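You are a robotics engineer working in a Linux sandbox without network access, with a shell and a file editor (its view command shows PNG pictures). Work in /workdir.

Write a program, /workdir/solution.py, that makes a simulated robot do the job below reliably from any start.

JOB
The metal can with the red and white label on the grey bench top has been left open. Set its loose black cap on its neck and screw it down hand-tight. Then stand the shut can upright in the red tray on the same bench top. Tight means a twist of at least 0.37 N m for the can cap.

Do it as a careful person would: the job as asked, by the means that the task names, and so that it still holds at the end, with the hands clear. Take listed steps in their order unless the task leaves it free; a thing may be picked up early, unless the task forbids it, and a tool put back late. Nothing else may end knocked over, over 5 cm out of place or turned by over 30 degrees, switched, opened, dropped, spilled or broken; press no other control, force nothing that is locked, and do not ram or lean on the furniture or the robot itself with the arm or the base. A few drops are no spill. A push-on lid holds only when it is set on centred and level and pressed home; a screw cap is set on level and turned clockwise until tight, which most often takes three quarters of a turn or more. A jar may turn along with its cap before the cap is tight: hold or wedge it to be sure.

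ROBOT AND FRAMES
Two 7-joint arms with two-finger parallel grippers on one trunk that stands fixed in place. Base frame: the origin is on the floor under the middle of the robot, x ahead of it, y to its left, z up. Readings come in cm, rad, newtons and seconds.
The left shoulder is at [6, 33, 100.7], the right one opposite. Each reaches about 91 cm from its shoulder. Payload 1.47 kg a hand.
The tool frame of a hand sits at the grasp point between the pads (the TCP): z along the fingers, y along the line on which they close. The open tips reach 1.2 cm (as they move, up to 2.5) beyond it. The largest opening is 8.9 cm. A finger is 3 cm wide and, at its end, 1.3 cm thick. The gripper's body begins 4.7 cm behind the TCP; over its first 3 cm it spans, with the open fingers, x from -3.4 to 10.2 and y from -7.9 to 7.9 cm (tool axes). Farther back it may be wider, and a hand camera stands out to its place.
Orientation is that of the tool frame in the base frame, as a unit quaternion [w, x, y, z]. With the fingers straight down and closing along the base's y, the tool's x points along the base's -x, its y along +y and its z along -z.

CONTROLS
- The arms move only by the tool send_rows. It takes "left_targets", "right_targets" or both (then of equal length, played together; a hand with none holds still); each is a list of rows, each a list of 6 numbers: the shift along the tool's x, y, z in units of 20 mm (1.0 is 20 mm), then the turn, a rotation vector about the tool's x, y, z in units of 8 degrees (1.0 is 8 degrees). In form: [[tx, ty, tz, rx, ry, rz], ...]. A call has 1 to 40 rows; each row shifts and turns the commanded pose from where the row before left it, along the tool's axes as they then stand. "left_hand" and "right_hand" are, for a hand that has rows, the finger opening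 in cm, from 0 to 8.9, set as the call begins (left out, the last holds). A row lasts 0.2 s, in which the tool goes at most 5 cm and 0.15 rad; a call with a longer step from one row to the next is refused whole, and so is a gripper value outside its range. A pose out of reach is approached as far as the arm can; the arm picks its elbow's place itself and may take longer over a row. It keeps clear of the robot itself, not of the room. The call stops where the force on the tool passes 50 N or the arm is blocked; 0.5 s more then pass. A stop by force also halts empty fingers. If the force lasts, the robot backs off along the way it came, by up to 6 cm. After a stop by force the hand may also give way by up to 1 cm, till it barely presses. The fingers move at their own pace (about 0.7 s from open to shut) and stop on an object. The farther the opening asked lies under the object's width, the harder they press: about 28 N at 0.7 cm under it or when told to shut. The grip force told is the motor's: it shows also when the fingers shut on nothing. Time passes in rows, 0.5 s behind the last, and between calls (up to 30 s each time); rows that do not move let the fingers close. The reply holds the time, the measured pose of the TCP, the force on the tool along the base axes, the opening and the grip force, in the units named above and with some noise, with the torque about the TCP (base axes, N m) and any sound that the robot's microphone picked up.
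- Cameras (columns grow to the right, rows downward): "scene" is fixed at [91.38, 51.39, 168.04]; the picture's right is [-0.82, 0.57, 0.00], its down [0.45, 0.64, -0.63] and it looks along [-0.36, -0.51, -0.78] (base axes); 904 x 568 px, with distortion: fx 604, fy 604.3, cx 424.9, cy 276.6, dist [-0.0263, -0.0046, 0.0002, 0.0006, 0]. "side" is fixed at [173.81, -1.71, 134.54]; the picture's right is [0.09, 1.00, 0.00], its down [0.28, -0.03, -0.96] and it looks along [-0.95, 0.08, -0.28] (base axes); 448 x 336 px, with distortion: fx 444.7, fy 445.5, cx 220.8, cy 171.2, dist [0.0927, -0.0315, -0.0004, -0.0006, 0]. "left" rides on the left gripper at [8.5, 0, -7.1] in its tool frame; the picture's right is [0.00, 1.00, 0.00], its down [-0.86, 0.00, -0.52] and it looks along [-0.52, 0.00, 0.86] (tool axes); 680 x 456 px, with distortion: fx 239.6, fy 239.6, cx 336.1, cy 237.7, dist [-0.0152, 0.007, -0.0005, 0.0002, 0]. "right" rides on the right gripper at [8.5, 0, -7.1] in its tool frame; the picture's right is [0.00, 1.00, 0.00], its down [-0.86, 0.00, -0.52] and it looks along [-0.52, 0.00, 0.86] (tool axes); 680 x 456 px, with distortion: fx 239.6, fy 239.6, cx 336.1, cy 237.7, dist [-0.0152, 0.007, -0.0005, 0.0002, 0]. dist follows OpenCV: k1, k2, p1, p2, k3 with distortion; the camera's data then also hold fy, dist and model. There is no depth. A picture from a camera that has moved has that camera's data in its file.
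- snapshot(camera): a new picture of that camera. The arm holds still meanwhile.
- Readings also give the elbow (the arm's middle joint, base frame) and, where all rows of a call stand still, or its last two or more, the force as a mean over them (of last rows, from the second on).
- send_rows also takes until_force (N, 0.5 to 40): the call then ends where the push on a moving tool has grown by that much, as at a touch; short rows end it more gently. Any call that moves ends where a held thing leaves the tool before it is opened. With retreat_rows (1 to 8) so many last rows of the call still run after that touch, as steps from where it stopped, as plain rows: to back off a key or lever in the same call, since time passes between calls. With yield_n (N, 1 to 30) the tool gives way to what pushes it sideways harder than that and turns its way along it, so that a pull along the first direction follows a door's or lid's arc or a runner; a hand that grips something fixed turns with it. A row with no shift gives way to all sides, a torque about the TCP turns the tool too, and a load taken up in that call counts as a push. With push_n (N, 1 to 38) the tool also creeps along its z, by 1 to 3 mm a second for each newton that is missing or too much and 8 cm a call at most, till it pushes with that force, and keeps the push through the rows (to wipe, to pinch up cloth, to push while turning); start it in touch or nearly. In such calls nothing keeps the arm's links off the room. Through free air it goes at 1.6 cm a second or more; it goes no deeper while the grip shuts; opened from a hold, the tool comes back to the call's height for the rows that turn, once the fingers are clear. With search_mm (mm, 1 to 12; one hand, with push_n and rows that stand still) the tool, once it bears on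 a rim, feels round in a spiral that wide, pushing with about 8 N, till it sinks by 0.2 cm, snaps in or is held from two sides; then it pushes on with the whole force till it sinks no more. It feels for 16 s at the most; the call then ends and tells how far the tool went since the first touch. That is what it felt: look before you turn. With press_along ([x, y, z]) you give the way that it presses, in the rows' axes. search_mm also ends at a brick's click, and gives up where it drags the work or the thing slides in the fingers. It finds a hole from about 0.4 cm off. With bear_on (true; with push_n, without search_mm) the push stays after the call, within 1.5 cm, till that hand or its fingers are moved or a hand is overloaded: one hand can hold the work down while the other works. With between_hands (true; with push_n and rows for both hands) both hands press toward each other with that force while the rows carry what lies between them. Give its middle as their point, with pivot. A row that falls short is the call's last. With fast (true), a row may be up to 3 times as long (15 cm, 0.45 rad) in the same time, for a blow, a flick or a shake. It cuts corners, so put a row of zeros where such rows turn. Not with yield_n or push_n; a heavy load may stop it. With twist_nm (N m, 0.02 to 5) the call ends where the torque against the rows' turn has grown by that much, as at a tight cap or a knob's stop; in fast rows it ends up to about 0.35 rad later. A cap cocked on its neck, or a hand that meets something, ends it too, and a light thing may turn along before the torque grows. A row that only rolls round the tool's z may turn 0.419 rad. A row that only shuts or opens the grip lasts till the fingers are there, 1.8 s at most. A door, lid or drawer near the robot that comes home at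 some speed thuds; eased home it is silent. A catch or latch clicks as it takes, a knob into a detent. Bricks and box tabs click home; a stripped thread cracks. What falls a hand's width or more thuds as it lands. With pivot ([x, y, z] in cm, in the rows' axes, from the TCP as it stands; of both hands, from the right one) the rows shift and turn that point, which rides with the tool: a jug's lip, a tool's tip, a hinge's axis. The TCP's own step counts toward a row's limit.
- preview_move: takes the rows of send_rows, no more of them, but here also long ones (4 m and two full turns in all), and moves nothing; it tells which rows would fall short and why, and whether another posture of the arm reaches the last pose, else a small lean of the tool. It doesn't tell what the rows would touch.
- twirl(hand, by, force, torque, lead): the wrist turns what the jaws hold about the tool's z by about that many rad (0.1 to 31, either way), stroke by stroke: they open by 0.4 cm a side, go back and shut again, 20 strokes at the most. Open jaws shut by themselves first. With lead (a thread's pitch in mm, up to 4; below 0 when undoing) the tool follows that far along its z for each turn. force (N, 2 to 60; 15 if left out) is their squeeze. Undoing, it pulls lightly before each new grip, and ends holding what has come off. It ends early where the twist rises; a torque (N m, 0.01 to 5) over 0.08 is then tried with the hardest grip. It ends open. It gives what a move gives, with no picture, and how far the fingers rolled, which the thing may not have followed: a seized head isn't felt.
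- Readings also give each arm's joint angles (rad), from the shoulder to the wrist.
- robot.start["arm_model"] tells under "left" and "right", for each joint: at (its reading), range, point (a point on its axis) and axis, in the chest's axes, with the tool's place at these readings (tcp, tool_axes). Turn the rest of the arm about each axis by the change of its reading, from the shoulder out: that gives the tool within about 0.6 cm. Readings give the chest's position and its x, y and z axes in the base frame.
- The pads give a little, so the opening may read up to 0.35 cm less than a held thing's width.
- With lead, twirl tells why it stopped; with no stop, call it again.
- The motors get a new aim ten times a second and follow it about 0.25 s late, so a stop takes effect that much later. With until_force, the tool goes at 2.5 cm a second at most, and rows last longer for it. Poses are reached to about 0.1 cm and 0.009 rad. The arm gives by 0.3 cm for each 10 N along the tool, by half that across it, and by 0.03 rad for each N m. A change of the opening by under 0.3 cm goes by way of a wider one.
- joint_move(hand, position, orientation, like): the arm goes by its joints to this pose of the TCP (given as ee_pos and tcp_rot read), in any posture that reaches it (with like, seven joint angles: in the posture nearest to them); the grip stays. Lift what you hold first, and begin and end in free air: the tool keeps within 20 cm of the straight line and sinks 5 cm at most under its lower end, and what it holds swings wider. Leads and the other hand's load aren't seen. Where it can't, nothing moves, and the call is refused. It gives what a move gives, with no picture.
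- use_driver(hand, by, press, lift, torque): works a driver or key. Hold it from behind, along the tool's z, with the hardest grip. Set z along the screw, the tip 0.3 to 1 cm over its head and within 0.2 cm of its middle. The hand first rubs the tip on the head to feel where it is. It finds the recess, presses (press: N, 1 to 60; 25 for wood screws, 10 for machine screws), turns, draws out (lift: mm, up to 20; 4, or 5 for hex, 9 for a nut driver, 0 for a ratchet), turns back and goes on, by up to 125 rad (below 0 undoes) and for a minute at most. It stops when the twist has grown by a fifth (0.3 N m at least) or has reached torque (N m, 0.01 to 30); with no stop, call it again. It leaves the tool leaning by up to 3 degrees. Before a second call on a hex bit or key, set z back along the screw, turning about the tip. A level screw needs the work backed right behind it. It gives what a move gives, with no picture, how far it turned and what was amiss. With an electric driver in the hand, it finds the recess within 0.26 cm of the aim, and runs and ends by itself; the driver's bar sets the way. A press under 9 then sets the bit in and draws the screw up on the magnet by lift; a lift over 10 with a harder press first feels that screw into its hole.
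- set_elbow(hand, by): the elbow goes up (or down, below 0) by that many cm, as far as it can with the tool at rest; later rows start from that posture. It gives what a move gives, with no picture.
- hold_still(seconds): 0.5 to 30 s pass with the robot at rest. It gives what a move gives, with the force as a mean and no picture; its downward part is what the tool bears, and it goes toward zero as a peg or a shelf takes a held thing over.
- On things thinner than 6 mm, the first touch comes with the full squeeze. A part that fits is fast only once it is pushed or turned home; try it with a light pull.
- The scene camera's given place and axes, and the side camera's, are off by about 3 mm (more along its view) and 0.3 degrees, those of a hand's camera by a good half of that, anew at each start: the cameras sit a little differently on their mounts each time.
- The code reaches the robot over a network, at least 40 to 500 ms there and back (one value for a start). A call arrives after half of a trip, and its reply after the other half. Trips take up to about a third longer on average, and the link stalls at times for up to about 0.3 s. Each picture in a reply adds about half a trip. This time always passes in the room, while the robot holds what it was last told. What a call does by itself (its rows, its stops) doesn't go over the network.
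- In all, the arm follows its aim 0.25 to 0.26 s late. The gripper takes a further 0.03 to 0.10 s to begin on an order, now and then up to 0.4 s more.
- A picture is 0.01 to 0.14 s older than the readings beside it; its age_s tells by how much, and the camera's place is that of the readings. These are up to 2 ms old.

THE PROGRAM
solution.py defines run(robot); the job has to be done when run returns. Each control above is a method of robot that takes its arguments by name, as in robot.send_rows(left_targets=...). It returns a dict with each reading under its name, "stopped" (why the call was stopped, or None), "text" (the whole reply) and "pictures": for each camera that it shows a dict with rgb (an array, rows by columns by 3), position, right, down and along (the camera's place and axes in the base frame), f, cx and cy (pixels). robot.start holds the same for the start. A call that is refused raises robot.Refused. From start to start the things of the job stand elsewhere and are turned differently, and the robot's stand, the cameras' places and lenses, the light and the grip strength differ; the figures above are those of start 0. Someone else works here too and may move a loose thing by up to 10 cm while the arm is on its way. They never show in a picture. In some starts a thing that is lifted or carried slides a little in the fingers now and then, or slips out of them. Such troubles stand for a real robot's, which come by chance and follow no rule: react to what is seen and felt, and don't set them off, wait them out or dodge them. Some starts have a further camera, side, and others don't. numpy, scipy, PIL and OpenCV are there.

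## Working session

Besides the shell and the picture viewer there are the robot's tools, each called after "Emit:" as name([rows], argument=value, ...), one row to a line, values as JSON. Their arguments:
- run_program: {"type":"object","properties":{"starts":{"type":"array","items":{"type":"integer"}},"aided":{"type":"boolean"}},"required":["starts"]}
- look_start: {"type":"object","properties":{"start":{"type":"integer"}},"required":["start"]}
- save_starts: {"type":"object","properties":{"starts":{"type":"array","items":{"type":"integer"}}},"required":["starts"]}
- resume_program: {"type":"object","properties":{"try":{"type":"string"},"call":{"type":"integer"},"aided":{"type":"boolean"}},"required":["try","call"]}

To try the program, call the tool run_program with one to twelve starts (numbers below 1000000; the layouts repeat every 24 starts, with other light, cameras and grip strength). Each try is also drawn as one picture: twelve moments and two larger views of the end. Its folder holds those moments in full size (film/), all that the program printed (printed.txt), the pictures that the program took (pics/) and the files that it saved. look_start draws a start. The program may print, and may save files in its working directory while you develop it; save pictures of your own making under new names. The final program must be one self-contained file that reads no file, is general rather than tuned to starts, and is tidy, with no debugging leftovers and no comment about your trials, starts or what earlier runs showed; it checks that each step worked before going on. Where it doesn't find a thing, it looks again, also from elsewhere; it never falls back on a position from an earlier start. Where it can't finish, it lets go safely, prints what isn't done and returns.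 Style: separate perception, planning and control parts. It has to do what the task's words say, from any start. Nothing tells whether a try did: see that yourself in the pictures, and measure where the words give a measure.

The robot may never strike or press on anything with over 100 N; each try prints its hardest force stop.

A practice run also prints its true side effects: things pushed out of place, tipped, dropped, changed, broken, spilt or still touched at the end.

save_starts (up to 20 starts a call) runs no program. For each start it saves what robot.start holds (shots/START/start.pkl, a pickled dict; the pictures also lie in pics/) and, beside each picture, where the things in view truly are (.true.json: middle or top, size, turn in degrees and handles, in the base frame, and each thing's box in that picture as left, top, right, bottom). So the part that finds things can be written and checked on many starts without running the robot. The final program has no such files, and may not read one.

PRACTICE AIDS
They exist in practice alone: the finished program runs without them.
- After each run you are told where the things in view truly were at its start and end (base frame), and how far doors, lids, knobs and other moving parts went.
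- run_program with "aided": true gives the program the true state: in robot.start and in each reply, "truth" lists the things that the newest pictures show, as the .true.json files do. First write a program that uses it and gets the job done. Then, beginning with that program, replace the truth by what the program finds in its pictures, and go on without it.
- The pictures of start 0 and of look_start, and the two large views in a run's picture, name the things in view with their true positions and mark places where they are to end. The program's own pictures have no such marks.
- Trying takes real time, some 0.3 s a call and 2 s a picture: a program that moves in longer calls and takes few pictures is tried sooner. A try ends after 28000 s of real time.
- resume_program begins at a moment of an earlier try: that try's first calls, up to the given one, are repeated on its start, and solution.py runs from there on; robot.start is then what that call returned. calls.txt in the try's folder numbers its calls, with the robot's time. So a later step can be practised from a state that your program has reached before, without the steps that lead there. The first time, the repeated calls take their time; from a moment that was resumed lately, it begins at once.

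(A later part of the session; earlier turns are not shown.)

```bash
cd /workdir && sed -n 420,880p solution.py
```

```text
    def floor_centre(self):
        return self.centre + TRAY_FLOOR * UP

    def contains(self, place):
        offset = np.array([unit(self.heading), unit(self.heading + 90)]) @ (place - self.centre)
        return bool((np.abs(offset) < np.subtract(TRAY_FOOT_HALF, 1.0)).all())

    def corners(self):
        along, across = unit(self.heading), unit(self.heading + 90)
        corners = []
        for (length, width), height in ((TRAY_FOOT_HALF, 0.0), (TRAY_HALF, TRAY_HEIGHT)):
            corners += [self.centre + i * (length - a) * along + j * (width - b) * across + height * UP
                        for i in (-1, 1) for j in (-1, 1) for a, b in ((0, 0.7), (0.7, 0))]
        return np.array(corners)


def red_patches(views, bench):
    """The trays that would cover the most red, one for each quarter of the headings."""
    grid = Map(0.5)
    red = seen = 0.0
    for view in views:
        redness, shown = grid.draw(view, view.redness, bench + TRAY_HEIGHT)
        red, seen = red + shown * np.clip((redness - 0.3) / 0.25, 0, 1), seen + shown
    red = (red / np.maximum(seen, 1)).astype(np.float32)
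    x, y = grid.kernel_axes(18)

    def match(heading):
        c, s, _ = unit(heading)
        beyond = np.maximum(np.abs(c * x + s * y) - TRAY_HALF[0], np.abs(c * y - s * x) - TRAY_HALF[1])
        inside, around = beyond < 0, (beyond >= 0) & (beyond < 2)
        return cv2.filter2D(red, -1, inside / inside.sum() - 0.3 * around / around.sum(),
                            borderType=cv2.BORDER_CONSTANT)

    for first in range(0, 180, 45):
        scores = {heading: match(heading) for heading in range(first, first + 45, 5)}
        heading = max(scores, key=lambda key: scores[key].max())
        if scores[heading].max() > 0.3:
            yield Tray(grid.peaks(scores[heading], 1, bench)[0], heading)


def find_tray(views, bench, height_spread=0.05):
    def outlines(values, view):
        corners = Tray(values[:3], values[3]).corners()
        return [silhouette(view, corners, 100, contrast=-1, image="redness", least_step=0.08)]

    fits = [fit_outlines(views, outlines, [*guess.centre, guess.heading], [2, 2, height_spread, 10],
                         (20, 12, 6, 4), tolerance=2.0) for guess in red_patches(views, bench)]
    values, support = max(fits, key=lambda fit: fit[1].sum(), default=(None, np.zeros(1)))
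    return Tray(values[:3], values[3]) if support.max() > 0.6 else None


def tray_has_moved(view, tray):
    """Tells if a close view, which may show just a part of the tray, contradicts its place."""
    def sides(values, _):
        outlines = []
        for turn in range(4):
            outward, along = unit(values[3] + 90 * turn), unit(values[3] + 90 * turn + 90)
            camera_offset = (view.position - tray.centre) @ unit(tray.heading + 90 * turn)
            faces_camera = camera_offset > TRAY_HALF[turn % 2] + 2
            half, height = (TRAY_FOOT_HALF, 0.0) if faces_camera else (TRAY_HALF, TRAY_HEIGHT)
            middle = values[:3] + half[turn % 2] * outward + height * UP
            reach = (half[1 - turn % 2] - 1) * along
            outlines.append(segment(middle - reach, middle + reach, outward, 25,
                                    contrast=-1, image="redness", least_step=0.08))
        return outlines

    expected = np.array([*tray.centre, tray.heading])
    in_view = np.mean([view.shows(view.project(side.points), 20) for side in sides(expected, view)])
    if in_view < 0.4:
        return False
    values, support = fit_outlines([view], sides, expected, [2, 2, 0.05, 5], (20, 12, 6, 4), tolerance=2.0)
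    return support.mean() < 0.25 * in_view or apart(values, tray.centre) > 2.0


def find_front_edge(views, bench):
    """The x of the bench's near edge: the one line across that all views put in the same place."""
    grid = Map(0.25)
    votes = 0.0
    for view in views:
        colour, shown = grid.draw(view, np.log(view.rgb + np.float32(25)), bench)
        colour = cv2.GaussianBlur(colour, (0, 0), 1.0)
        colour = np.dstack([colour.mean(2), 3 * (colour[..., 1] - colour[..., 0])])
        step = np.gradient(colour, axis=0) * (shown & (np.abs(grid.y) < 45))[..., None]
        count = (step[..., 0] != 0).sum(1)
        strength = np.linalg.norm(np.clip(step, -0.02, 0.02).sum(1), axis=1) / np.maximum(count, 120)
        votes = votes + np.log(ndimage.maximum_filter1d(strength, 5) + 0.002)
    return float(grid.x[ndimage.gaussian_filter1d(votes, 1.5).argmax(), 0])


def find_bench_height(views):
    """The bench's height, from two views of the tray and of the open can, or None."""
    tray = find_tray(views, USUAL_BENCH_HEIGHT, height_spread=5.0)
    can = tray and find_thing(views, OPEN_CAN, tray.centre[2])
    if can is None:
        return None
    foot, support = fit_body(views, open_can_outlines, can, [1, 1, 1], (8, 5, 3, 2))
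    return foot[2] if np.sort(support.mean(1))[-2] > OPEN_CAN.least_support else None


@dataclass
class Scene:
    """What is on the bench. Places are those of the things' feet."""
    bench: float
    edge: float
    tray: Tray
    can: np.ndarray
    cap: np.ndarray = None   # None once it is on the can


def read_scene(views, bench, edge):
    """What the views show, or None if the tray, the can or its cap is missing."""
    tray = find_tray(views, bench)
    if tray is None:
        return None

    def locate(looks):
        place = find_thing(views, looks, bench)
        if place is not None and tray.contains(place):
            return find_thing(views, looks, bench + TRAY_FLOOR, near=place)
        return place

    can = locate(OPEN_CAN)
    if can is None:
        can = locate(SHUT_CAN)
        return None if can is None else Scene(bench, edge, tray, can)
    cap = locate(LOOSE_CAP)
    return None if cap is None else Scene(bench, edge, tray, can, cap)


# ------------------------------------------------------------------------------------- planning

def hand_rotation(heading, lean):
    """Fingers down (lean 0) to level (lean 90) toward heading, the camera on the outer side."""
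    return Rotation.from_euler("ZYZ", [heading, 180 - lean, 180], degrees=True).as_matrix()


@dataclass
class Pose:
    position: np.ndarray
    heading: float
    lean: float = 0.0

    def shifted(self, back=0.0, up=0.0):
        fingers = hand_rotation(self.heading, self.lean)[:, 2]
        return replace(self, position=self.position - back * fingers + up * UP)

    def at_height(self, height):
        return self.shifted(up=height - self.position[2])


class Reach:
    """How far one arm can stretch, from the lengths of its links."""

    def __init__(self, start, side):
        model = start["arm_model"][side]
        points, tcp = np.array(model["point"]), np.array(model["tcp"])
        fingers = np.array(model["tool_axes"])[2]
        self.shoulder = points[0] @ np.array(start["chest axes"]) + start["chest position"]
        self.length = np.linalg.norm(points[3] - points[1]) + np.linalg.norm(points[5] - points[3])
        self.hand_length = (tcp - points[5]) @ fingers
        self.wrist_offset = np.linalg.norm(np.cross(tcp - points[5], fingers))

    def heading_to(self, place):
        return heading_of(place - self.shoulder)

    def spare(self, position, fingers=-UP):
        """The stretch that is left with the TCP there and the fingers in that direction."""
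        back = self.shoulder - position + self.hand_length * fingers
        across = np.linalg.norm(np.cross(back, fingers)) - self.wrist_offset
        return self.length - np.hypot(back @ fingers, across)


@dataclass
class Block:
    """An obstacle that rises from the bench; its plan is a rectangle, grown by a radius."""
    centre: np.ndarray
    height: float
    radius: float = 0.0
    half: tuple = (0.0, 0.0)
    heading: float = 0.0

    def distance(self, points):
        offset = points - self.centre
        plan = np.abs(offset @ np.array([unit(self.heading), unit(self.heading + 90)]).T) - self.half
        beside = np.linalg.norm(np.maximum(plan, 0), axis=-1) + np.minimum(plan.max(-1), 0)
        return np.maximum(beside - self.radius, offset[..., 2] - self.height)


def can_blocks(can):
    return [Block(can, 13.0, CAN_RADIUS), Block(can, 14.5, 3.1), Block(can, SHUT_HEIGHT, COLLAR_RADIUS)]


def cap_blocks(cap):
    return [] if cap is None else [Block(cap, CAP_HEIGHT, CAP_RADIUS)]


def tray_blocks(tray):
    return [Block(tray.centre, TRAY_HEIGHT, half=TRAY_HALF, heading=tray.heading)]


def wall_blocks(tray):
    return [Block(tray.centre + (TRAY_HALF[turn % 2] - 0.5) * unit(tray.heading + 90 * turn), TRAY_HEIGHT,
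                  half=(0.5, TRAY_HALF[1 - turn % 2]), heading=tray.heading + 90 * turn)
            for turn in range(4)]


def holding_hand_blocks(can, heading):
    return [Block(can - back * unit(heading), height, half=half, heading=heading)
            for back, height, half in ((0.0, 9.0, (1.6, 5.6)), (5.5, 10.0, (3.0, 7.9)),
                                       (17.0, 18.0, (12.5, 5.3)))]


def hand_points(opening):
    """Points that fill the gripper, in the tool frame."""
    inner, knuckle = opening / 2, min(7.9, opening / 2 + 4.1)
    boxes = [((-1.6, 1.6), (inner, inner + 1.3), (-3.0, 1.5)),   # finger
             ((-1.6, 1.6), (inner, knuckle), (-8.0, -3.0)),      # its linkage
             ((-3.7, 3.7), (0.0, 5.3), (-15.0, -4.7)),           # body
             ((-6.0, -3.7), (0.0, 2.2), (-12.5, -7.9)),          # box on the body
             ((3.7, 10.2), (0.0, 2.3), (-12.0, -4.7)),           # camera
             ((-4.5, 4.5), (0.0, 5.0), (-28.0, -15.0))]          # wrist
    half = np.vstack([np.stack(np.meshgrid(*[np.linspace(a, b, int((b - a) / 2.5) + 2) for a, b in box]),
                               -1).reshape(-1, 3) for box in boxes])
    return np.vstack([half, half * [1, -1, 1]])


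HAND_POINTS = {opening: hand_points(opening) for opening in (OPEN, HALF_OPEN)}


def gap(points, blocks):
    return min((float(block.distance(points).min()) for block in blocks), default=np.inf)


def hand_gap(positions, rotation, opening, blocks):
    return gap(np.array(positions)[:, None] + HAND_POINTS[opening] @ rotation.T, blocks)


@dataclass
class Grasp:
    side: str
    heading: float
    lean: float
    height: float        # of the TCP over the thing's foot
    short: float = 0.0   # by how much the TCP stays short of the thing's axis
    room: float = 0.0    # between the hand and what stands nearby

    @property
    def rotation(self):
        return hand_rotation(self.heading, self.lean)

    def pose(self, foot, back=0.0, up=0.0):
        position = foot + self.height * UP - self.short * unit(self.heading)
        return Pose(position, self.heading, self.lean).shifted(back, up)

    def position(self, foot, back=0.0, up=0.0):
        return self.pose(foot, back, up).position


def pinch(side, heading, lean, lowest):
    """A grasp from above in which the fingers' lowest corners come down to that height."""
    sine, cosine = np.sin(np.radians(lean)), np.cos(np.radians(lean))
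    return Grasp(side, heading, lean, lowest + TIP_REACH * cosine + PAD_HALF_WIDTH * sine, 0.9 * sine)


def best_of(scored, least_room):
    """The grasp with the highest score among those that leave that much room, or None."""
    roomy = [(grasp.room + score, grasp) for score, grasp in scored if grasp.room > least_room]
    return max(roomy, key=lambda pair: pair[0])[1] if roomy else None


class Planner:
    """Chooses grasps, places and ways."""

    LEAST_ROOM, AMPLE_ROOM, LEAST_SPARE = 1.2, 3.5, 1.0
    HOLD_HEIGHT, HOLD_LEAN, CAN_APPROACH = 7.0, 83.0, 10.0
    CARRY_HEIGHT, CARRY_HEIGHT_IN_TRAY, CARRY_LEANS = 10.2, 11.0, (55, 60, 65, 70, 75, 80)
    TRAY_LIFT, BESIDE_TRAY = TRAY_HEIGHT + 2.5, 22.0
    CAP_CARRY_HEIGHT, CAP_HOVER_HEIGHT = 22.3, 20.8   # of the TCP over the bench

    def __init__(self, start):
        self.reach = {side: Reach(start, side) for side in ("left", "right")}

    def carry_grasp(self, scene, goal):
        """A grasp of the can's body with which a hand can take it to goal, or None."""
        into_tray, lift = scene.tray.contains(goal), self.carry_height(scene, goal)
        height = self.CARRY_HEIGHT_IN_TRAY if scene.tray.contains(scene.can) else self.CARRY_HEIGHT
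        blocks, scored = tray_blocks(scene.tray) + cap_blocks(scene.cap), []
        for side, reach in self.reach.items():
            farther = max(scene.can, goal, key=lambda place: apart(place, reach.shoulder))
            for lean in self.CARRY_LEANS[:2] if into_tray else self.CARRY_LEANS:
                for turn in range(-50, 51, 10):
                    grasp = Grasp(side, reach.heading_to(farther) + turn, lean, height, 0.6)
                    spare = min(reach.spare(grasp.position(place, up=up), grasp.rotation[:, 2])
                                for place in (scene.can, goal) for up in (0, lift))
                    if spare < self.LEAST_SPARE:
                        continue
                    way = [grasp.position(place, share * self.CAN_APPROACH) for share in (0.0, 0.5, 1.0)
                           for place in ([scene.can] if into_tray else [scene.can, goal])]
                    if not into_tray:
                        way += [grasp.position(place, up=lift) for place in np.linspace(scene.can, goal, 6)]
                    grasp.room = min(hand_gap(way, grasp.rotation, OPEN, blocks), self.LEAST_ROOM + 1)
                    across = abs(farther[1] - reach.shoulder[1])
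                    scored.append((0.2 * min(spare, 6) - 0.02 * (abs(turn) + across) - 0.03 * lean, grasp))
        return best_of(scored, 0.4)

    def hold_grasp(self, scene, can, cap):
        """The left hand's grasp of the can's body from the side, or None."""
        blocks = tray_blocks(scene.tray) + cap_blocks(cap)
        reach, scored = self.reach["left"], []
        for heading in range(-45, 1, 5):
            grasp = Grasp("left", heading, self.HOLD_LEAN, self.HOLD_HEIGHT)
            way = [grasp.position(can, share * self.CAN_APPROACH) for share in (0.0, 0.5, 1.0)]
            wrist = grasp.position(can, reach.hand_length)
            if reach.spare(way[0], grasp.rotation[:, 2]) > self.LEAST_SPARE and wrist[0] < scene.edge - 8:
                grasp.room = min(hand_gap(way, grasp.rotation, OPEN, blocks), self.AMPLE_ROOM)
                scored.append((-0.02 * abs(heading + 25), grasp))
        return best_of(scored, self.LEAST_ROOM)

    def raised(self, side, pose, height):
        """The pose lifted to that height, and drawn toward the shoulder as far as the reach asks."""
        reach, pose = self.reach[side], pose.at_height(height)
        fingers = hand_rotation(pose.heading, pose.lean)[:, 2]
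        while reach.spare(pose.position, fingers) < self.LEAST_SPARE:
            pose = replace(pose, position=pose.position - 0.25 * unit(reach.heading_to(pose.position)))
        return pose

    def overhead(self, place):
        """The nearest to straight above a place that the upright right hand gets, higher than the can."""
        return self.raised("right", Pose(place, 0.0), place[2] + self.CAP_CARRY_HEIGHT).position

    def upright_cap_grasp(self, cap, blocks):
        """The right hand's grasp of the cap from straight above, or None."""
        reach, scored = self.reach["right"], []
        if reach.spare(cap + 6 * UP) < self.LEAST_SPARE:
            return None
        for turn in range(-135, 136, 15):
            grasp = pinch("right", reach.heading_to(cap) + turn, 0, 0.1)
            way = np.linspace(grasp.position(cap), self.overhead(cap), 3)
            grasp.room = min(hand_gap(way, grasp.rotation, HALF_OPEN, blocks), self.AMPLE_ROOM)
            scored.append((-0.003 * abs(turn), grasp))
        return best_of(scored, self.LEAST_ROOM)

    def shifting_cap_grasp(self, scene, goal):
        """A grasp, leaning if need be, with which a hand can take the cap to goal, or None."""
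        blocks, scored = tray_blocks(scene.tray) + can_blocks(scene.can), []
        for side, reach in self.reach.items():
            for lean in (0, 15, 25, 35, 45):
                for turn in range(-135, 136, 15) if lean == 0 else range(-60, 61, 15):
                    grasp = pinch(side, reach.heading_to(scene.cap) + turn, lean, 0.15)
                    way = [*np.linspace(grasp.position(scene.cap), grasp.position(goal), 4),
                           grasp.position(scene.cap, 6), grasp.position(goal, 6)]
                    if min(reach.spare(p + 2 * UP, grasp.rotation[:, 2]) for p in way) > self.LEAST_SPARE:
                        grasp.room = min(hand_gap(way, grasp.rotation, HALF_OPEN, blocks), self.AMPLE_ROOM)
                        scored.append((-0.003 * abs(turn) - 0.03 * lean, grasp))
        return best_of(scored, 0.7 * self.LEAST_ROOM)

    def work_room(self, scene, can, cap):
        """The least room that the hands have if the can is shut at this place; None if it can't be."""
        if self.reach["right"].spare(can + self.CAP_HOVER_HEIGHT * UP) < self.LEAST_SPARE:
            return None
        if cap is not None and apart(can, cap) < 10:
            return None
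        hold = self.hold_grasp(scene, can, cap)
        if hold is None or cap is None:
            return hold and hold.room
        blocks = tray_blocks(scene.tray) + can_blocks(can) + holding_hand_blocks(can, hold.heading)
        pick = self.upright_cap_grasp(cap, blocks)
        return pick and min(pick.room, hold.room)

    def forgives_error(self, scene, place, cap):
        """Tells if the can may be shut even if it is set down a little off that place."""
        return all(self.work_room(scene, place + 0.4 * unit(heading), cap) for heading in (0, 90, 180, 270))

    def work_place(self, scene, cap):
        """The best place for shutting the can with the cap lying there, or None."""
        scored = []
        for depth, y in product(np.arange(CAN_RADIUS + 1, CAN_RADIUS + 8), np.arange(-30.0, 10.0)):
            place = np.array([scene.edge + depth, y, scene.bench])
            spare = self.reach["right"].spare(place + self.CAP_HOVER_HEIGHT * UP)
            if spare > self.LEAST_SPARE and gap(place, tray_blocks(scene.tray)) > CAN_RADIUS + 3:
                way = apart(scene.can, place) + apart(place, scene.tray.centre)
                scored.append((0.6 * min(depth, 8.0) + 0.5 * min(spare, 2.0) - 0.04 * way, place))
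        best, best_score = None, -np.inf
        for score, place in sorted(scored, key=lambda pair: -pair[0]):
            if score + self.AMPLE_ROOM <= best_score:
                break
            room = self.work_room(scene, place, cap) or 0.0
            if (room > self.LEAST_ROOM + 0.5 and score + room > best_score
                    and self.forgives_error(scene, place, cap)):
                best, best_score = place, score + room
        return best

    def parking_places(self, scene, work_place):
        """Places for the cap beside the work place, the nearest to the cap first."""
        places = [np.array([scene.edge + depth, work_place[1] - aside, scene.bench])
                  for depth in (6.0, 8.0, 10.0) for aside in (16.0, 19.0, 22.0)]
        places = [place for place in places if self.reach["right"].spare(place + 6 * UP) > 2.0
                  and self.forgives_error(scene, work_place, place)]
        return sorted(places, key=lambda place: apart(place, scene.cap) - 1.5 * place[0])

    def free_place_for_can(self, scene):
        """A place near the can that leaves room round the cap, or None."""
        places = [scene.can + distance * unit(heading)
                  for distance in (4, 8, 12) for heading in range(0, 360, 20)]
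        places = [place for place in places
                  if scene.edge + CAN_RADIUS + 2 < place[0] < max(scene.can[0], scene.edge + 20)
                  and gap(place, tray_blocks(scene.tray)) > CAN_RADIUS + 2]
        return max(places, key=lambda place: min(apart(place, scene.cap), 18.0)
                   - 0.1 * apart(place, scene.can), default=None)

    def carry_height(self, scene, goal):
        """How high the can has to be lifted to go straight to goal."""
        way = np.linspace(scene.can, goal, 30)

        def crosses(blocks):
            return gap(way, blocks) < min(CAN_RADIUS + 1.0, gap(scene.can, blocks) - 0.3)

        if crosses(wall_blocks(scene.tray)):
            return self.TRAY_LIFT
        return CLEARANCE + CAP_HEIGHT * crosses(cap_blocks(scene.cap))

    def next_place_for_shut_can(self, scene):
        """The tray if the can stands beside it, else a place beside it, or None."""
        tray = scene.tray
        if apart(scene.can, tray.centre) < self.BESIDE_TRAY and self.carry_grasp(scene, tray.floor_centre):
            return tray.floor_centre
        places = [tray.centre + distance * unit(heading)
                  for distance in np.arange(14.0, self.BESIDE_TRAY - 1) for heading in range(100, 300, 10)]
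        places = [place for place in places if place[0] > scene.edge + CAN_RADIUS + 2
                  and gap(place, tray_blocks(tray)) > CAN_RADIUS + 3]
        places.sort(key=lambda place: apart(place, tray.centre) + 0.2 * apart(place, scene.can)
                    - 0.5 * min(place[0] - scene.edge, 15) + self.carry_height(scene, place))
        return next((place for place in places if self.carry_grasp(scene, place)
                     and self.carry_grasp(replace(scene, can=place), tray.floor_centre)), None)

    def tray_grasp(self, scene, home):
        """A grasp of a wall with which a hand can draw the tray home, and where it leads; or None."""
        tray, scored = scene.tray, []
        blocks, turn = wall_blocks(tray) + can_blocks(scene.can), tray_turn(tray, home)
        for wall, (side, reach) in product(wall_blocks(tray), self.reach.items()):
            for share, lean in product((-1, 0, 1), (0, 15, 30)):
                spot = wall.centre + share * (wall.half[1] - 4.5) * unit(wall.heading + 90)
                goal = home.centre + Rotation.from_euler("z", turn, degrees=True).apply(spot - tray.centre)
                askew = (wall.heading - reach.heading_to(spot)) % 180 - 90
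                grasp = Grasp(side, reach.heading_to(spot) + askew, lean, TRAY_HEIGHT - 0.3)
                way = [grasp.position(spot, back) for back in (0, 4, 8, 12)]
                spare = min(reach.spare(place + up * UP, grasp.rotation[:, 2])
                            for place in (way[0], grasp.position(goal)) for up in (0, 8))
                if spare > self.LEAST_SPARE + 1:
                    grasp.room = min(hand_gap(way, grasp.rotation, HALF_OPEN, blocks), 2.0)
                    score = grasp.room + 0.1 * min(spare, 10) - 0.02 * (abs(askew) + lean + spot[0])
                    end = replace(grasp, heading=grasp.heading + turn).pose(goal)
                    if grasp.room > 0.8:
                        scored.append((score, (grasp, spot, end)))
        return max(scored, key=lambda pair: pair[0])[1] if scored else None


def tray_turn(tray, home):
    """By how much the tray has to turn to stand as it did at home."""
    return (home.heading - tray.heading + 90) % 180 - 90
```

```bash
cd /workdir && sed -n 880,1344p solution.py
```

```text
# -------------------------------------------------------------------------------------- control

class Setback(Exception):
    """A step has not gone as planned."""


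class Slip(Setback):
    """A held thing has slid far in the fingers, or out of them."""


def required(found, trouble):
    if found is None:
        raise Setback(trouble)
    return found


class Hand:
    """One arm with its gripper and its camera."""

    STILL = [0.0] * 6
    ELBOW_OUT = [-1.7, 1.5, 2.4, 2.0, -1.2, 1.5, 0.0]   # joint angles
    MOST_SLIDE = 6.0   # by which a held can may have sunk in the fingers

    def __init__(self, robot, readings, side, reach):
        self.robot, self.readings, self.side, self.reach = robot, readings, side, reach
        self.mount = camera_mount(robot.start["pictures"][side], self.position, self.rotation)
        self.taken_at = None   # the pose in which it took what it holds
        self.taken_width = 0.0  # the opening then
        self.highest = 0.0     # how high it has carried that

    def reading(self, name):
        return np.array(self.readings[f"{self.side}_{name}"])

    @property
    def position(self):
        return self.reading("ee_pos")

    @property
    def rotation(self):
        return Rotation.from_quat(np.roll(self.reading("tcp_rot"), -1)).as_matrix()

    @property
    def pose(self):
        _, across, fingers = self.rotation.T
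        forward = self.reach.heading_to(self.position)
        heading = forward + (heading_of(across) + 270 - forward) % 360 - 180
        return Pose(self.position, heading, np.degrees(np.arctan2(fingers @ unit(heading), -fingers[2])))

    @property
    def width(self):
        return float(self.reading("width"))

    def look(self):
        picture = self.robot.snapshot(camera=self.side)["pictures"][self.side]
        place, axes = self.mount
        return View(picture, self.position + self.rotation @ place, axes @ self.rotation.T)

    def call(self, control, **arguments):
        """Runs one of the robot's controls; returns why it stopped early, or None."""
        reply = getattr(self.robot, control)(**arguments)
        self.readings.update(reply)
        return reply["stopped"]

    def send(self, rows, opening=None, **options):
        if opening is not None:
            options[f"{self.side}_hand"] = opening
        for first in range(0, len(rows), 40):
            stopped = self.call("send_rows", **{f"{self.side}_targets": rows[first:first + 40]}, **options)
            if stopped:
                return stopped
        return None

    def rows(self, way, step):
        """The rows that lead straight from pose to pose, at most step cm each."""
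        rows, frame = [], self.rotation
        for start, goal in zip((self.pose, *way), way):
            angles = [(pose.heading, pose.lean) for pose in (start, goal)]
            count = 1 + int(max(np.linalg.norm(goal.position - start.position) / step,
                                np.linalg.norm(np.subtract(*angles)) / max(6.5, step)))
            shift = (goal.position - start.position) / count
            for heading, lean in np.linspace(*angles, count + 1)[1:]:
                turn = Rotation.from_matrix(frame.T @ hand_rotation(heading, lean))
                rows.append([*(shift @ frame / 2), *(turn.as_rotvec(degrees=True) / 8)])
                frame = hand_rotation(heading, lean)
        return np.array(rows).tolist()

    def swing_to(self, pose, like):
        """Goes to a pose by its joints, into the posture nearest to those joint angles."""
        quaternion = np.roll(Rotation.from_matrix(hand_rotation(pose.heading, pose.lean)).as_quat(), 1)
        self.call("joint_move", hand=self.side, position=pose.position.tolist(),
                  orientation=quaternion.tolist(), like=like)

    def rest(self, pose):
        """Takes up the posture with the elbow out at the side, which keeps the wrist well bent."""
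        self.swing_to(pose, self.ELBOW_OUT)
        drop = self.reading("elbow")[2] - self.reach.shoulder[2] - 3.5
        if abs(drop) > 2:
            self.call("set_elbow", hand=self.side, by=-drop)

    def can_follow(self, way):
        preview = self.robot.preview_move(**{f"{self.side}_targets": self.rows(way, step=25)})
        return "every row is in reach" in preview["text"]

    def line_up(self, start, *way):
        """Goes to start, in free air, in a posture from which the arm can follow the whole way."""
        if start.lean < 70:
            self.move(start)
            if self.can_follow(way):
                return
        outward = np.radians(self.reach.heading_to(start.position)) * (1 if self.side == "right" else -1)
        for swivel in (0.0, -0.9, 0.9):   # with the elbow up, as level fingers need it
            with suppress(self.robot.Refused):
                self.swing_to(start, [outward + swivel, 0.5, -swivel, 1.5, 0.0, 0.5, 0.0])
                if self.can_follow(way):
                    return
        raise Setback(f"the {self.side} arm cannot follow the planned way")

    def move(self, *way, step=3.0, **options):
        """Goes straight from pose to pose; returns why it stopped early, or None."""
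        return self.send(self.rows(way, step), **options)

    def go(self, *way, within=0.4, **options):
        """Goes along the poses and makes sure that it is at the last, still holding what it held."""
        goal = way[-1]
        if self.taken_at:
            self.highest = max(self.highest, *(pose.position[2] for pose in way))
        for poses in [way] + 4 * [[goal]]:
            stopped = self.move(*poses, **options)
            self.check_hold()
            miss = np.linalg.norm(goal.position - self.position)
            if stopped or miss < within or miss > 3:
                break
        if miss > within + 0.3:
            raise Setback(f"the {self.side} hand did not get through: {stopped or 'out of reach'}")

    def has_slipped(self):
        return self.taken_at is not None and self.width < self.taken_width - 0.6

    def check_hold(self):
        if self.has_slipped():
            raise Slip(f"what the {self.side} hand held has slipped")

    def touch_down(self, depth):
        """Sinks gently by at most that depth; tells if it met something."""
        return self.move(self.pose.shifted(up=-depth), step=0.3, until_force=3) is not None

    def take(self, widths, thing):
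        """Shuts the fingers and makes sure that they hold something of about that width."""
        self.send([self.STILL] * 4, opening=0.0)
        if not widths[0] < self.width < widths[1]:
            raise Setback(f"the {self.side} hand missed the {thing}")
        self.taken_at, self.taken_width, self.highest = self.pose, self.width, self.position[2]

    def let_go(self):
        self.taken_at = None
        self.send([self.STILL] * 3, opening=OPEN if self.width > HALF_OPEN - 1 else HALF_OPEN)

    def put_down(self, pose, slack):
        """Lowers what it holds and lets go if it comes to stand within slack of the hand's pose."""
        self.move(pose.shifted(up=-slack), step=0.5, until_force=3)
        self.check_hold()
        slide = self.position[2] - pose.position[2]
        if not -slack + 0.1 < slide < self.MOST_SLIDE:
            raise Setback("it did not come to stand where it should")
        self.let_go()
        if slide > 2.0:
            raise Slip(f"what the {self.side} hand held had slid by {slide:.0f} cm")

    def put_back(self):
        """Sets down what it still holds and lets go: where it took it, or close by if it hangs low."""
        if self.taken_at and self.width > 1.0 and self.highest > self.taken_at.position[2]:
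            goal, distance = self.taken_at, apart(self.position, self.taken_at.position)
            if self.has_slipped() and distance > 3:
                aside = (self.position - goal.position) * [1, 1, 0] * (1 - 3 / distance)
                goal = replace(goal, position=goal.position + aside)
            self.move(self.pose.at_height(self.highest), step=1.0)
            self.move(goal.at_height(self.highest), step=2.0)
            self.move(goal.shifted(up=-0.5), step=0.5, until_force=3)
        if self.taken_at or self.width < HALF_OPEN - 1:
            self.let_go()


class Job:
    """The steps of the job, and the choice of the next one."""

    MOST_ROUNDS, MOST_REPEATS = 20, 3
    FREE_AIR = 30.0   # over the bench: from this height on, an arm may swing by its joints
    VIEWPOINTS = [{"right": Pose(np.array([54.0, -20.0, 116.0]), 15, 42),
                   "left": Pose(np.array([54.0, 24.0, 116.0]), -10, 42)},
                  {"right": Pose(np.array([66.0, -32.0, 116.0]), 10, 35),
                   "left": Pose(np.array([52.0, 44.0, 116.0]), -5, 42)},
                  {"right": Pose(np.array([52.0, -2.0, 116.0]), 25, 42),
                   "left": Pose(np.array([68.0, 36.0, 116.0]), 0, 35)},
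                  {"right": Pose(np.array([54.0, -42.0, 116.0]), 10, 42),
                   "left": Pose(np.array([70.0, 4.0, 116.0]), -15, 38)}]
    RESTS = {"right": Pose(np.array([50.0, -48.0, 118.0]), 25, 45),
             "left": Pose(np.array([50.0, 48.0, 118.0]), -25, 45)}
    CAP_WIDTHS, BODY_WIDTHS = (3.8, 4.5), (7.2, 8.3)
    SEAT_HEADING, SEATED_HEIGHT = 75.0, 15.9   # the hand's heading; the height of the cap's foot

    def __init__(self, robot):
        self.robot = robot
        self.planner = Planner(robot.start)
        readings = dict(robot.start)
        self.hands = {side: Hand(robot, readings, side, self.planner.reach[side])
                      for side in ("right", "left")}
        self.left, self.right = self.hands["left"], self.hands["right"]
        self.bench = self.edge = None
        self.tight = False
        self.set_down = False   # whether the can was last set down gently
        self.tray_home = None   # where the tray stood before a slipping can may have pushed it
        self.undone = "the cap is not screwed tight and the can is not in the tray"

    def run(self):
        setbacks = []
        self.clear_hands()
        for _ in range(self.MOST_ROUNDS):
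            try:
                if not self.next_step(self.survey()):
                    print("Done: the can is shut tight and stands in the tray.")
                    return
                setbacks.clear()
            except (Setback, self.robot.Refused) as setback:
                print(f"Setback: {setback}")
                if not isinstance(setback, Slip):
                    setbacks.append(str(setback))
            self.clear_hands()
            if setbacks and setbacks.count(setbacks[-1]) == self.MOST_REPEATS:
                break
        print(f"Not done: {self.undone}.")

    def next_step(self, scene):
        """Takes the step that the scene calls for; tells if there was one."""
        home = self.tray_home or scene.tray
        if scene.cap is not None or not self.tight:
            self.undone = "the cap is not screwed tight and the can is not in the tray"
            if self.planner.work_room(scene, scene.can, scene.cap):
                self.shut_can(scene)
            else:
                self.make_room(scene)
        elif not (scene.tray.contains(scene.can) and self.set_down):
            self.undone = "the can is shut tight, but it does not stand in the tray"
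            self.move_can(scene, required(self.planner.next_place_for_shut_can(scene),
                                          "there is no way into the tray"))
        elif apart(scene.tray.centre, home.centre) > 3 or abs(tray_turn(scene.tray, home)) > 18:
            self.undone = "the shut can stands in the tray, but the tray is not back in its place"
            self.move_tray(scene, home)
        else:
            return False
        return True

    def clear_hands(self):
        """Both hands let go, draw back along their fingers and go to rest, each on its own side."""
        for side, hand in self.hands.items():
            try:
                hand.put_back()
                if self.bench is not None and hand.position[2] < self.bench + self.FREE_AIR - 1:
                    hand.move(hand.pose.shifted(back=8), step=1.5)
                    hand.move(hand.pose.shifted(up=max(self.bench + 25 - hand.position[2], 0)))
                    hand.move(self.RESTS[side], opening=OPEN)
                hand.rest(self.RESTS[side])
            except self.robot.Refused as refusal:
                print(f"The {side} hand could not go to rest: {refusal}")

    def line_up(self, side, *way):
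        """Brings a hand over the first pose of its way, the other one at rest unless it is holding."""
        hand, other = (self.left, self.right) if side == "left" else (self.right, self.left)
        if not other.taken_at:
            other.go(self.RESTS[other.side])
        hand.line_up(self.planner.raised(side, way[0], self.bench + self.FREE_AIR), *way)
        return hand

    # ---- looking

    def survey(self):
        """Finds all things, from further viewpoints if the first don't show them."""
        views = []
        for viewpoints in self.VIEWPOINTS:
            for side, hand in self.hands.items():
                hand.go(viewpoints[side])
            views += [hand.look() for hand in self.hands.values()]
            if self.bench is None:
                self.bench = find_bench_height(views)
                if self.bench is None:
                    continue
                first_views = [View(picture) for picture in self.robot.start["pictures"].values()]
                self.edge = find_front_edge(views + first_views, self.bench)
            scene = read_scene(views, self.bench, self.edge)
            if scene is not None:
                return scene
        raise Setback("could not find the can, its cap or the tray")

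    @staticmethod
    def confirm(view, looks, place, thing):
        """Where the view shows a thing, provided that it is still about at that place."""
        found = find_thing([view], looks, place[2], near=place, height_spread=0.1)
        if found is None or apart(found, place) > 1.2:
            raise Setback(f"the {thing} is no longer where it was")
        return found

    # ---- moving things

    def make_room(self, scene):
        """Moves the can or the cap so that both hands can work on the can."""
        planner = self.planner
        place = planner.work_place(scene, scene.cap)
        if place is None and scene.cap is not None:
            place = required(planner.work_place(scene, None), "there is no room to work in")
            for parking in planner.parking_places(scene, place):
                grasp = planner.shifting_cap_grasp(scene, parking)
                if grasp is not None:
                    self.move_cap(scene, grasp, parking)
                    return
            place = planner.free_place_for_can(scene)
        self.move_can(scene, required(place, "there is no room to work in"))

    def take_can(self, grasp, scene, *onward):
        """Takes hold of the can's body from the side and leaves it standing; returns its place."""
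        back, can = self.planner.CAN_APPROACH, scene.can
        lookouts = [(back + 4, 0.3 * grasp.lean - 13), (back, 0)]
        way = [grasp.pose(can, *at) for at in lookouts] + [grasp.pose(can), *onward]
        hand = self.line_up(grasp.side, *way)
        for at in lookouts:
            hand.go(grasp.pose(can, *at), opening=OPEN)
            view = hand.look()
            can = required(refine_can_from_side(view, can, shut=scene.cap is None),
                           "the can is no longer where it was")
        if tray_has_moved(view, scene.tray):
            raise Setback("the tray is no longer where it was")
        hand.go(grasp.pose(can, back=7), within=0.15)
        hand.go(grasp.pose(can), within=0.2, step=1.0, until_force=4)
        hand.take(self.BODY_WIDTHS, "can")
        return can

    def move_can(self, scene, goal):
        grasp = required(self.planner.carry_grasp(scene, goal), "the can cannot be grasped")
        hand, lift = self.hands[grasp.side], self.planner.carry_height(scene, goal)
        over_goal = grasp.pose(goal, up=lift)
        can = self.take_can(grasp, scene, grasp.pose(scene.can, up=lift), over_goal, grasp.pose(goal))
        self.set_down = False
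        try:
            for pose in (grasp.pose(can, up=lift), over_goal):
                hand.go(pose, within=0.7, step=2.5 if lift > TRAY_HEIGHT else 1.5)
            hand.put_down(grasp.pose(goal), slack=0.8)
        except Slip:
            self.tray_home = self.tray_home or scene.tray
            raise
        self.set_down = True

    def move_tray(self, scene, home):
        """Draws the tray over the bench by one of its walls."""
        grasp, spot, goal = required(self.planner.tray_grasp(scene, home), "the tray cannot be grasped")
        hand = self.line_up(grasp.side, grasp.pose(spot, back=12), grasp.pose(spot), goal)
        hand.go(grasp.pose(spot, back=12), grasp.pose(spot, back=4), opening=HALF_OPEN, step=2.0)
        hand.go(grasp.pose(spot), step=0.5, until_force=4)
        hand.take((-1.0, 1.5), "tray")
        hand.go(goal.shifted(up=0.3), step=0.5, until_force=10)
        hand.let_go()

    def take_cap(self, grasp, cap, above):
        """Picks the cap up, coming from the pose above, and feels the bench; returns where it lay."""
        hand = self.hands[grasp.side]
        hand.go(above, opening=HALF_OPEN)
        cap = self.confirm(hand.look(), LOOSE_CAP, cap, "cap")
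        hand.go(grasp.pose(cap, back=5), step=2.0)
        cap = self.confirm(hand.look(), LOOSE_CAP, cap, "cap")
        hand.go(grasp.pose(cap, back=0.3), within=0.15, step=0.5, until_force=3)
        if not hand.touch_down(1.5):
            raise Setback("the fingers did not reach the bench")
        felt_bench = hand.position[2] - HALF_OPEN_TIP_REACH
        hand.go(hand.pose.shifted(up=0.4), within=0.15)
        hand.take(self.CAP_WIDTHS, "cap")
        if grasp.lean == 0:
            self.bench = felt_bench
        return cap

    def move_cap(self, scene, grasp, goal):
        above = grasp.pose(scene.cap, back=self.planner.CAP_CARRY_HEIGHT)
        hand = self.line_up(grasp.side, above, grasp.pose(scene.cap), grasp.pose(goal))
        cap = self.take_cap(grasp, scene.cap, above)
        there = replace(hand.pose, position=hand.position + goal - cap)
        hand.go(hand.pose.shifted(up=CLEARANCE), step=0.5)
        hand.go(there.shifted(up=CLEARANCE), step=1.5)
        hand.put_down(there, slack=0.6)

    # ---- shutting the can

    def shut_can(self, scene):
        self.tight = False
        hold = self.planner.hold_grasp(scene, scene.can, scene.cap)
        can = self.take_can(hold, scene)
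        if scene.cap is None:
            can = self.look_down_on(can, SHUT_CAN)
        else:
            blocks = tray_blocks(scene.tray) + can_blocks(can) + holding_hand_blocks(can, hold.heading)
            grasp = required(self.planner.upright_cap_grasp(scene.cap, blocks), "no room round the cap")
            above = Pose(self.planner.overhead(scene.cap), grasp.heading)
            can = self.look_down_on(can, OPEN_CAN, above, grasp.pose(scene.cap), above,
                                    grasp.pose(can, up=CAN_HEIGHT))
            cap = self.take_cap(grasp, scene.cap, above)
            can[2] = cap[2] = self.bench
            overhang = cap - self.right.position
            overhang -= (overhang @ self.right.rotation[:, 1]) * self.right.rotation[:, 1]
            on_rim = Pose(can + CAN_HEIGHT * UP - overhang, grasp.heading)
            self.right.go(above, on_rim.shifted(up=1.5), step=3.5)
            self.seat_cap(can, on_rim, overhang)
        self.screw_cap(can)
        self.tight = True

    def look_down_on(self, can, looks, *onward):
        """The can's place, as the upright right hand sees it with its camera straight above."""
        beside = can - self.right.mount[0][0] * unit(self.SEAT_HEADING)
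        lookout = Pose(self.planner.overhead(beside), self.SEAT_HEADING)
        hand = self.line_up("right", lookout, *onward, Pose(can + CAN_HEIGHT * UP, self.SEAT_HEADING))
        hand.go(lookout, within=0.25, step=2.0)
        return self.confirm(hand.look(), looks, can, "can")

    def seat_cap(self, can, on_rim, overhang):
        """Lowers the held cap till it sits over the neck; overhang leads from the TCP to its foot."""
        hand = self.right
        for _ in range(2):
            hand.move(on_rim.shifted(up=-1.2), step=0.5, until_force=3)
            hand.send([hand.STILL] * 5, push_n=8, search_mm=5)
            hand.check_hold()
            expected = hand.position + overhang
            height = cap_foot_height(hand.look(), expected) or expected[2]
            if height - can[2] < self.SEATED_HEIGHT + 0.45:
                hand.let_go()
                return
            hand.go(hand.pose.at_height(on_rim.position[2] + 1.5), step=0.5)
            if height - expected[2] > 0.5:
                break
            hand.go(on_rim.shifted(up=1.5), within=0.12, step=0.5)
        raise Setback("the cap did not go over the neck")

    def screw_cap(self, can):
        """Runs the seated cap down its thread, then tightens it while the twist is measured."""
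        hand = self.right
        grip = can + (self.SEATED_HEIGHT - 0.1 + TIP_REACH) * UP
        hand.go(Pose(grip, self.SEAT_HEADING), within=0.15, step=0.5)
        if not any(hand.call("twirl", hand="right", by=2 * np.pi, force=20, torque=0.3, lead=4)
                   for _ in range(3)):
            raise Setback("the cap turns without getting tight")
        hand.go(Pose(grip - 0.25 * UP, self.SEAT_HEADING), within=0.15, opening=HALF_OPEN)
        hand.take(self.CAP_WIDTHS, "cap")
        twist = 0.0
        for _ in range(20):
            hand.send([[0, 0, 0, 0, 0, 3 / 8]] + [hand.STILL] * 3)
            twist = max(twist, hand.reading("torque")[2])
            if twist > AIMED_TORQUE:
                break
        shut = can + (SHUT_HEIGHT - CAP_HEIGHT) * UP
        height = cap_foot_height(hand.look(), shut) or shut[2]
        hand.let_go()
        if twist < TIGHT_TORQUE + 0.1:
            raise Setback(f"the twist rose to only {twist:.2f} N m")
        if height > shut[2] + 0.5:
            raise Setback("the cap has jammed before it was right down")
        print(f"The cap is tightened to {twist:.2f} N m.")


def run(robot):
    Job(robot).run()
```

Emit:
run_program(starts=[312,313,314,315,316,317,318,319,320,321,322,323], aided=false)

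```text
start 312: the program ran to its end; ended at 355 s after 164 calls; force stops 0; side effects: none; picture: runs/031_start312/film.png
truly, at the start (base frame, cm): empty cement can middle [78.3, -5.5, 88.4], turned -178.0 degrees; red parts tray middle [73.1, 27.4, 84.2], turned 119.0 degrees
truly, at the end (base frame, cm): empty cement can middle [72.8, 27.6, 88.8], turned 158.0 degrees; red parts tray middle [73.1, 27.4, 84.2], turned 119.0 degrees; can cap middle [72.8, 27.6, 96.8], turned -16.0 degrees
truly, parts that move: left out button slides from 0 (shut) to 4 (open) mm: -0 at the start, -0 to -0 on the way, -0 at the end; enabling button slides from 0 (shut) to 4 (open) mm: -0 at the start, -0 to -0 on the way, -0 at the end; mode switch turns from 0 (shut) to 60 (open) degrees: 0 at the start, 0 to 0 on the way, 0 at the end
The cap is tightened to 0.61 N m.
Setback: what the left hand held has slipped
Done: the can is shut tight and stands in the tray.

start 313: the program ran to its end; ended at 247 s after 116 calls; force stops 0; side effects: none; picture: runs/031_start313/film.png
truly, at the start (base frame, cm): empty cement can middle [58.4, -11.5, 88.4], turned -2.0 degrees; red parts tray middle [65.3, 37.9, 84.2], turned -22.0 degrees
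truly, at the end (base frame, cm): empty cement can middle [65.2, 38.1, 88.8], turned -9.0 degrees; red parts tray middle [65.3, 37.9, 84.2], turned -22.0 degrees; can cap middle [65.2, 38.1, 96.8], turned 1.0 degrees
truly, parts that move: left out button slides from 0 (shut) to 4 (open) mm: -0 at the start, -0 to -0 on the way, -0 at the end; enabling button slides from 0 (shut) to 4 (open) mm: -0 at the start, -0 to -0 on the way, -0 at the end; mode switch turns from 0 (shut) to 60 (open) degrees: 0 at the start, 0 to 0 on the way, 0 at the end
The cap is tightened to 0.61 N m.
Done: the can is shut tight and stands in the tray.

start 314: the program ran to its end; ended at 284 s after 143 calls; force stops 0; side effects: none; picture: runs/031_start314/film.png
truly, at the start (base frame, cm): empty cement can middle [75.6, -1.4, 88.4], turned -69.0 degrees; red parts tray middle [71.0, 28.3, 84.2], turned -109.0 degrees
truly, at the end (base frame, cm): empty cement can middle [70.8, 28.5, 88.8], turned -67.0 degrees; red parts tray middle [71.0, 28.3, 84.2], turned -109.0 degrees; can cap middle [70.8, 28.5, 96.8], turned 10.0 degrees
truly, parts that move: left out button slides from 0 (shut) to 4 (open) mm: -0 at the start, -0 to -0 on the way, -0 at the end; enabling button slides from 0 (shut) to 4 (open) mm: -0 at the start, -0 to -0 on the way, -0 at the end; mode switch turns from 0 (shut) to 60 (open) degrees: 0 at the start, 0 to 0 on the way, 0 at the end
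The cap is tightened to 0.62 N m.
Done: the can is shut tight and stands in the tray.

start 315: the program ran to its end; ended at 363 s after 164 calls; force stops 0; side effects: none; picture: runs/031_start315/film.png
truly, at the start (base frame, cm): empty cement can middle [77.1, 9.1, 88.4], turned -177.0 degrees; red parts tray middle [67.7, 29.2, 84.2], turned -89.0 degrees; can cap middle [67.0, -15.0, 80.8], turned -90.0 degrees
truly, at the end (base frame, cm): empty cement can middle [67.7, 29.6, 88.8], turned -169.0 degrees; red parts tray middle [67.7, 29.2, 84.2], turned -89.0 degrees; can cap middle [67.7, 29.6, 96.8], turned 11.0 degrees
truly, parts that move: left out button slides from 0 (shut) to 4 (open) mm: -0 at the start, -0 to -0 on the way, -0 at the end; enabling button slides from 0 (shut) to 4 (open) mm: -0 at the start, -0 to -0 on the way, -0 at the end; mode switch turns from 0 (shut) to 60 (open) degrees: 0 at the start, 0 to 0 on the way, 0 at the end
The cap is tightened to 0.68 N m.
Setback: what the left hand held has slipped
Done: the can is shut tight and stands in the tray.

start 316: the program ran to its end; ended at 359 s after 170 calls; force stops 0; side effects: none; picture: runs/031_start316/film.png
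truly, at the start (base frame, cm): empty cement can middle [88.1, -1.5, 88.4], turned -7.0 degrees; red parts tray middle [70.9, 22.6, 84.2], turned -43.0 degrees
truly, at the end (base frame, cm): empty cement can middle [70.6, 22.9, 88.8], turned -17.0 degrees; red parts tray middle [70.9, 22.6, 84.2], turned -43.0 degrees; can cap middle [70.6, 22.9, 96.8], turned -2.0 degrees
truly, parts that move: left out button slides from 0 (shut) to 4 (open) mm: -0 at the start, -0 to -0 on the way, -0 at the end
The left hand could not go to rest: it found no way there; nothing moved
The cap is tightened to 0.66 N m.
Setback: what the left hand held has slipped
Done: the can is shut tight and stands in the tray.

start 317: the program ran to its end; ended at 292 s after 140 calls; force stops 0; side effects: none; picture: runs/031_start317/film.png
truly, at the start (base frame, cm): empty cement can middle [71.9, 2.2, 88.4], turned 33.0 degrees; red parts tray middle [72.0, 37.5, 84.2], turned 77.0 degrees; can cap middle [67.0, -20.0, 80.8], turned -90.0 degrees
truly, at the end (base frame, cm): empty cement can middle [72.2, 37.6, 88.8], turned 33.0 degrees; red parts tray middle [72.0, 37.5, 84.2], turned 77.0 degrees; can cap middle [72.2, 37.6, 96.8], turned 8.0 degrees
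truly, parts that move: left out button slides from 0 (shut) to 4 (open) mm: -0 at the start, -0 to -0 on the way, -0 at the end; enabling button slides from 0 (shut) to 4 (open) mm: -0 at the start, -0 to -0 on the way, -0 at the end; mode switch turns from 0 (shut) to 60 (open) degrees: 0 at the start, 0 to 0 on the way, 0 at the end
The cap is tightened to 0.63 N m.
Done: the can is shut tight and stands in the tray.

start 318: the program ran to its end; ended at 279 s after 144 calls; force stops 0; side effects: none; picture: runs/031_start318/film.png
truly, at the start (base frame, cm): empty cement can middle [81.4, -7.7, 88.4], turned 77.0 degrees; red parts tray middle [66.1, 33.0, 84.2], turned 35.0 degrees; can cap middle [67.0, -20.0, 80.8], turned -90.0 degrees
truly, at the end (base frame, cm): empty cement can middle [66.0, 33.1, 88.8], turned 80.0 degrees; red parts tray middle [66.1, 33.0, 84.2], turned 35.0 degrees; can cap middle [66.0, 33.1, 96.8], turned 8.0 degrees
truly, parts that move: left out button slides from 0 (shut) to 4 (open) mm: -0 at the start, -0 to -0 on the way, -0 at the end; enabling button slides from 0 (shut) to 4 (open) mm: -0 at the start, -0 to -0 on the way, -0 at the end; mode switch turns from 0 (shut) to 60 (open) degrees: 0 at the start, 0 to 0 on the way, 0 at the end
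The cap is tightened to 0.65 N m.
Done: the can is shut tight and stands in the tray.

start 319: the program ran to its end; ended at 372 s after 170 calls; force stops 0; side effects: none; picture: runs/031_start319/film.png
truly, at the start (base frame, cm): empty cement can middle [73.7, -5.6, 88.4], turned -4.0 degrees; red parts tray middle [71.4, 38.2, 84.2], turned -15.0 degrees
truly, at the end (base frame, cm): empty cement can middle [71.4, 38.1, 88.8], turned 0.0 degrees; red parts tray middle [71.4, 38.2, 84.2], turned -15.0 degrees; can cap middle [71.4, 38.1, 96.8], turned 2.0 degrees
truly, parts that move: left out button slides from 0 (shut) to 4 (open) mm: -0 at the start, -0 to -0 on the way, -0 at the end; enabling button slides from 0 (shut) to 4 (open) mm: -0 at the start, -0 to -0 on the way, -0 at the end; mode switch turns from 0 (shut) to 60 (open) degrees: 0 at the start, 0 to 0 on the way, 0 at the end
The cap is tightened to 0.65 N m.
Done: the can is shut tight and stands in the tray.

start 320: the program ran to its end; ended at 319 s after 148 calls; force stops 0; side effects: none; picture: runs/031_start320/film.png
truly, at the start (base frame, cm): empty cement can middle [79.3, -1.1, 88.4], turned 147.0 degrees; red parts tray middle [73.3, 27.8, 84.2], turned 116.0 degrees
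truly, at the end (base frame, cm): empty cement can middle [73.2, 28.1, 88.8], turned 141.0 degrees; red parts tray middle [73.3, 27.8, 84.2], turned 116.0 degrees; can cap middle [73.2, 28.1, 96.8], turned 1.0 degrees
truly, parts that move: left out button slides from 0 (shut) to 4 (open) mm: -0 at the start, -0 to -0 on the way, -0 at the end; enabling button slides from 0 (shut) to 4 (open) mm: -0 at the start, -0 to -0 on the way, -0 at the end; mode switch turns from 0 (shut) to 60 (open) degrees: 0 at the start, 0 to 0 on the way, 0 at the end
The cap is tightened to 0.61 N m.
Done: the can is shut tight and stands in the tray.

start 321: the program ran to its end; ended at 310 s after 140 calls; force stops 0; side effects: none; picture: runs/031_start321/film.png
truly, at the start (base frame, cm): empty cement can middle [82.6, -13.9, 88.4], turned 92.0 degrees; red parts tray middle [73.5, 30.3, 84.2], turned -21.0 degrees
truly, at the end (base frame, cm): empty cement can middle [73.4, 30.6, 88.8], turned 91.0 degrees; red parts tray middle [73.5, 30.3, 84.2], turned -21.0 degrees; can cap middle [73.4, 30.6, 96.8], turned 4.0 degrees
truly, parts that move: left out button slides from 0 (shut) to 4 (open) mm: -0 at the start, -0 to -0 on the way, -0 at the end; enabling button slides from 0 (shut) to 4 (open) mm: -0 at the start, -0 to -0 on the way, -0 at the end; mode switch turns from 0 (shut) to 60 (open) degrees: 0 at the start, 0 to 0 on the way, 0 at the end
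The cap is tightened to 0.66 N m.
Done: the can is shut tight and stands in the tray.

start 322: the program ran to its end; ended at 453 s after 227 calls; force stops 0; side effects: stock tipped; stock was dropped, not set down; picture: runs/031_start322/film.png
truly, at the start (base frame, cm): empty cement can middle [73.4, -10.2, 88.4], turned -84.0 degrees; red parts tray middle [70.0, 6.5, 84.2], turned 8.0 degrees
truly, at the end (base frame, cm): empty cement can middle [-29.7, -69.0, 4.0], turned 143.0 degrees; red parts tray middle [70.0, 6.6, 84.2], turned 7.0 degrees
truly, parts that move: left in button slides from 0 (shut) to 4 (open) mm: -0 at the start, -0 to -0 on the way, -0 at the end; left out button slides from 0 (shut) to 4 (open) mm: -0 at the start, -0 to -0 on the way, -0 at the end; right out button slides from 0 (shut) to 4 (open) mm: -0 at the start, -0 to -0 on the way, -0 at the end; right in button slides from 0 (shut) to 4 (open) mm: -0 at the start, -0 to -0 on the way, -0 at the end; enabling button slides from 0 (shut) to 4 (open) mm: -0 at the start, -0 to -0 on the way, -0 at the end
The cap is tightened to 0.62 N m.
Setback: what the right hand held has slipped
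Setback: could not find the can, its cap or the tray
Setback: could not find the can, its cap or the tray
Setback: could not find the can, its cap or the tray
Not done: the can is shut tight, but it does not stand in the tray.

start 323: the program ran to its end; ended at 291 s after 141 calls; force stops 0; side effects: none; picture: runs/031_start323/film.png
truly, at the start (base frame, cm): empty cement can middle [70.3, -10.2, 88.4], turned 180.0 degrees; red parts tray middle [70.4, 23.0, 84.2], turned 70.0 degrees
truly, at the end (base frame, cm): empty cement can middle [70.4, 23.2, 88.8], turned 179.0 degrees; red parts tray middle [70.4, 23.0, 84.2], turned 70.0 degrees; can cap middle [70.4, 23.2, 96.8], turned 7.0 degrees
truly, parts that move: left out button slides from 0 (shut) to 4 (open) mm: -0 at the start, -0 to -0 on the way, -0 at the end; enabling button slides from 0 (shut) to 4 (open) mm: -0 at the start, -0 to -0 on the way, -0 at the end; mode switch turns from 0 (shut) to 60 (open) degrees: 0 at the start, 0 to 0 on the way, 0 at the end
The cap is tightened to 0.62 N m.
Done: the can is shut tight and stands in the tray.
```

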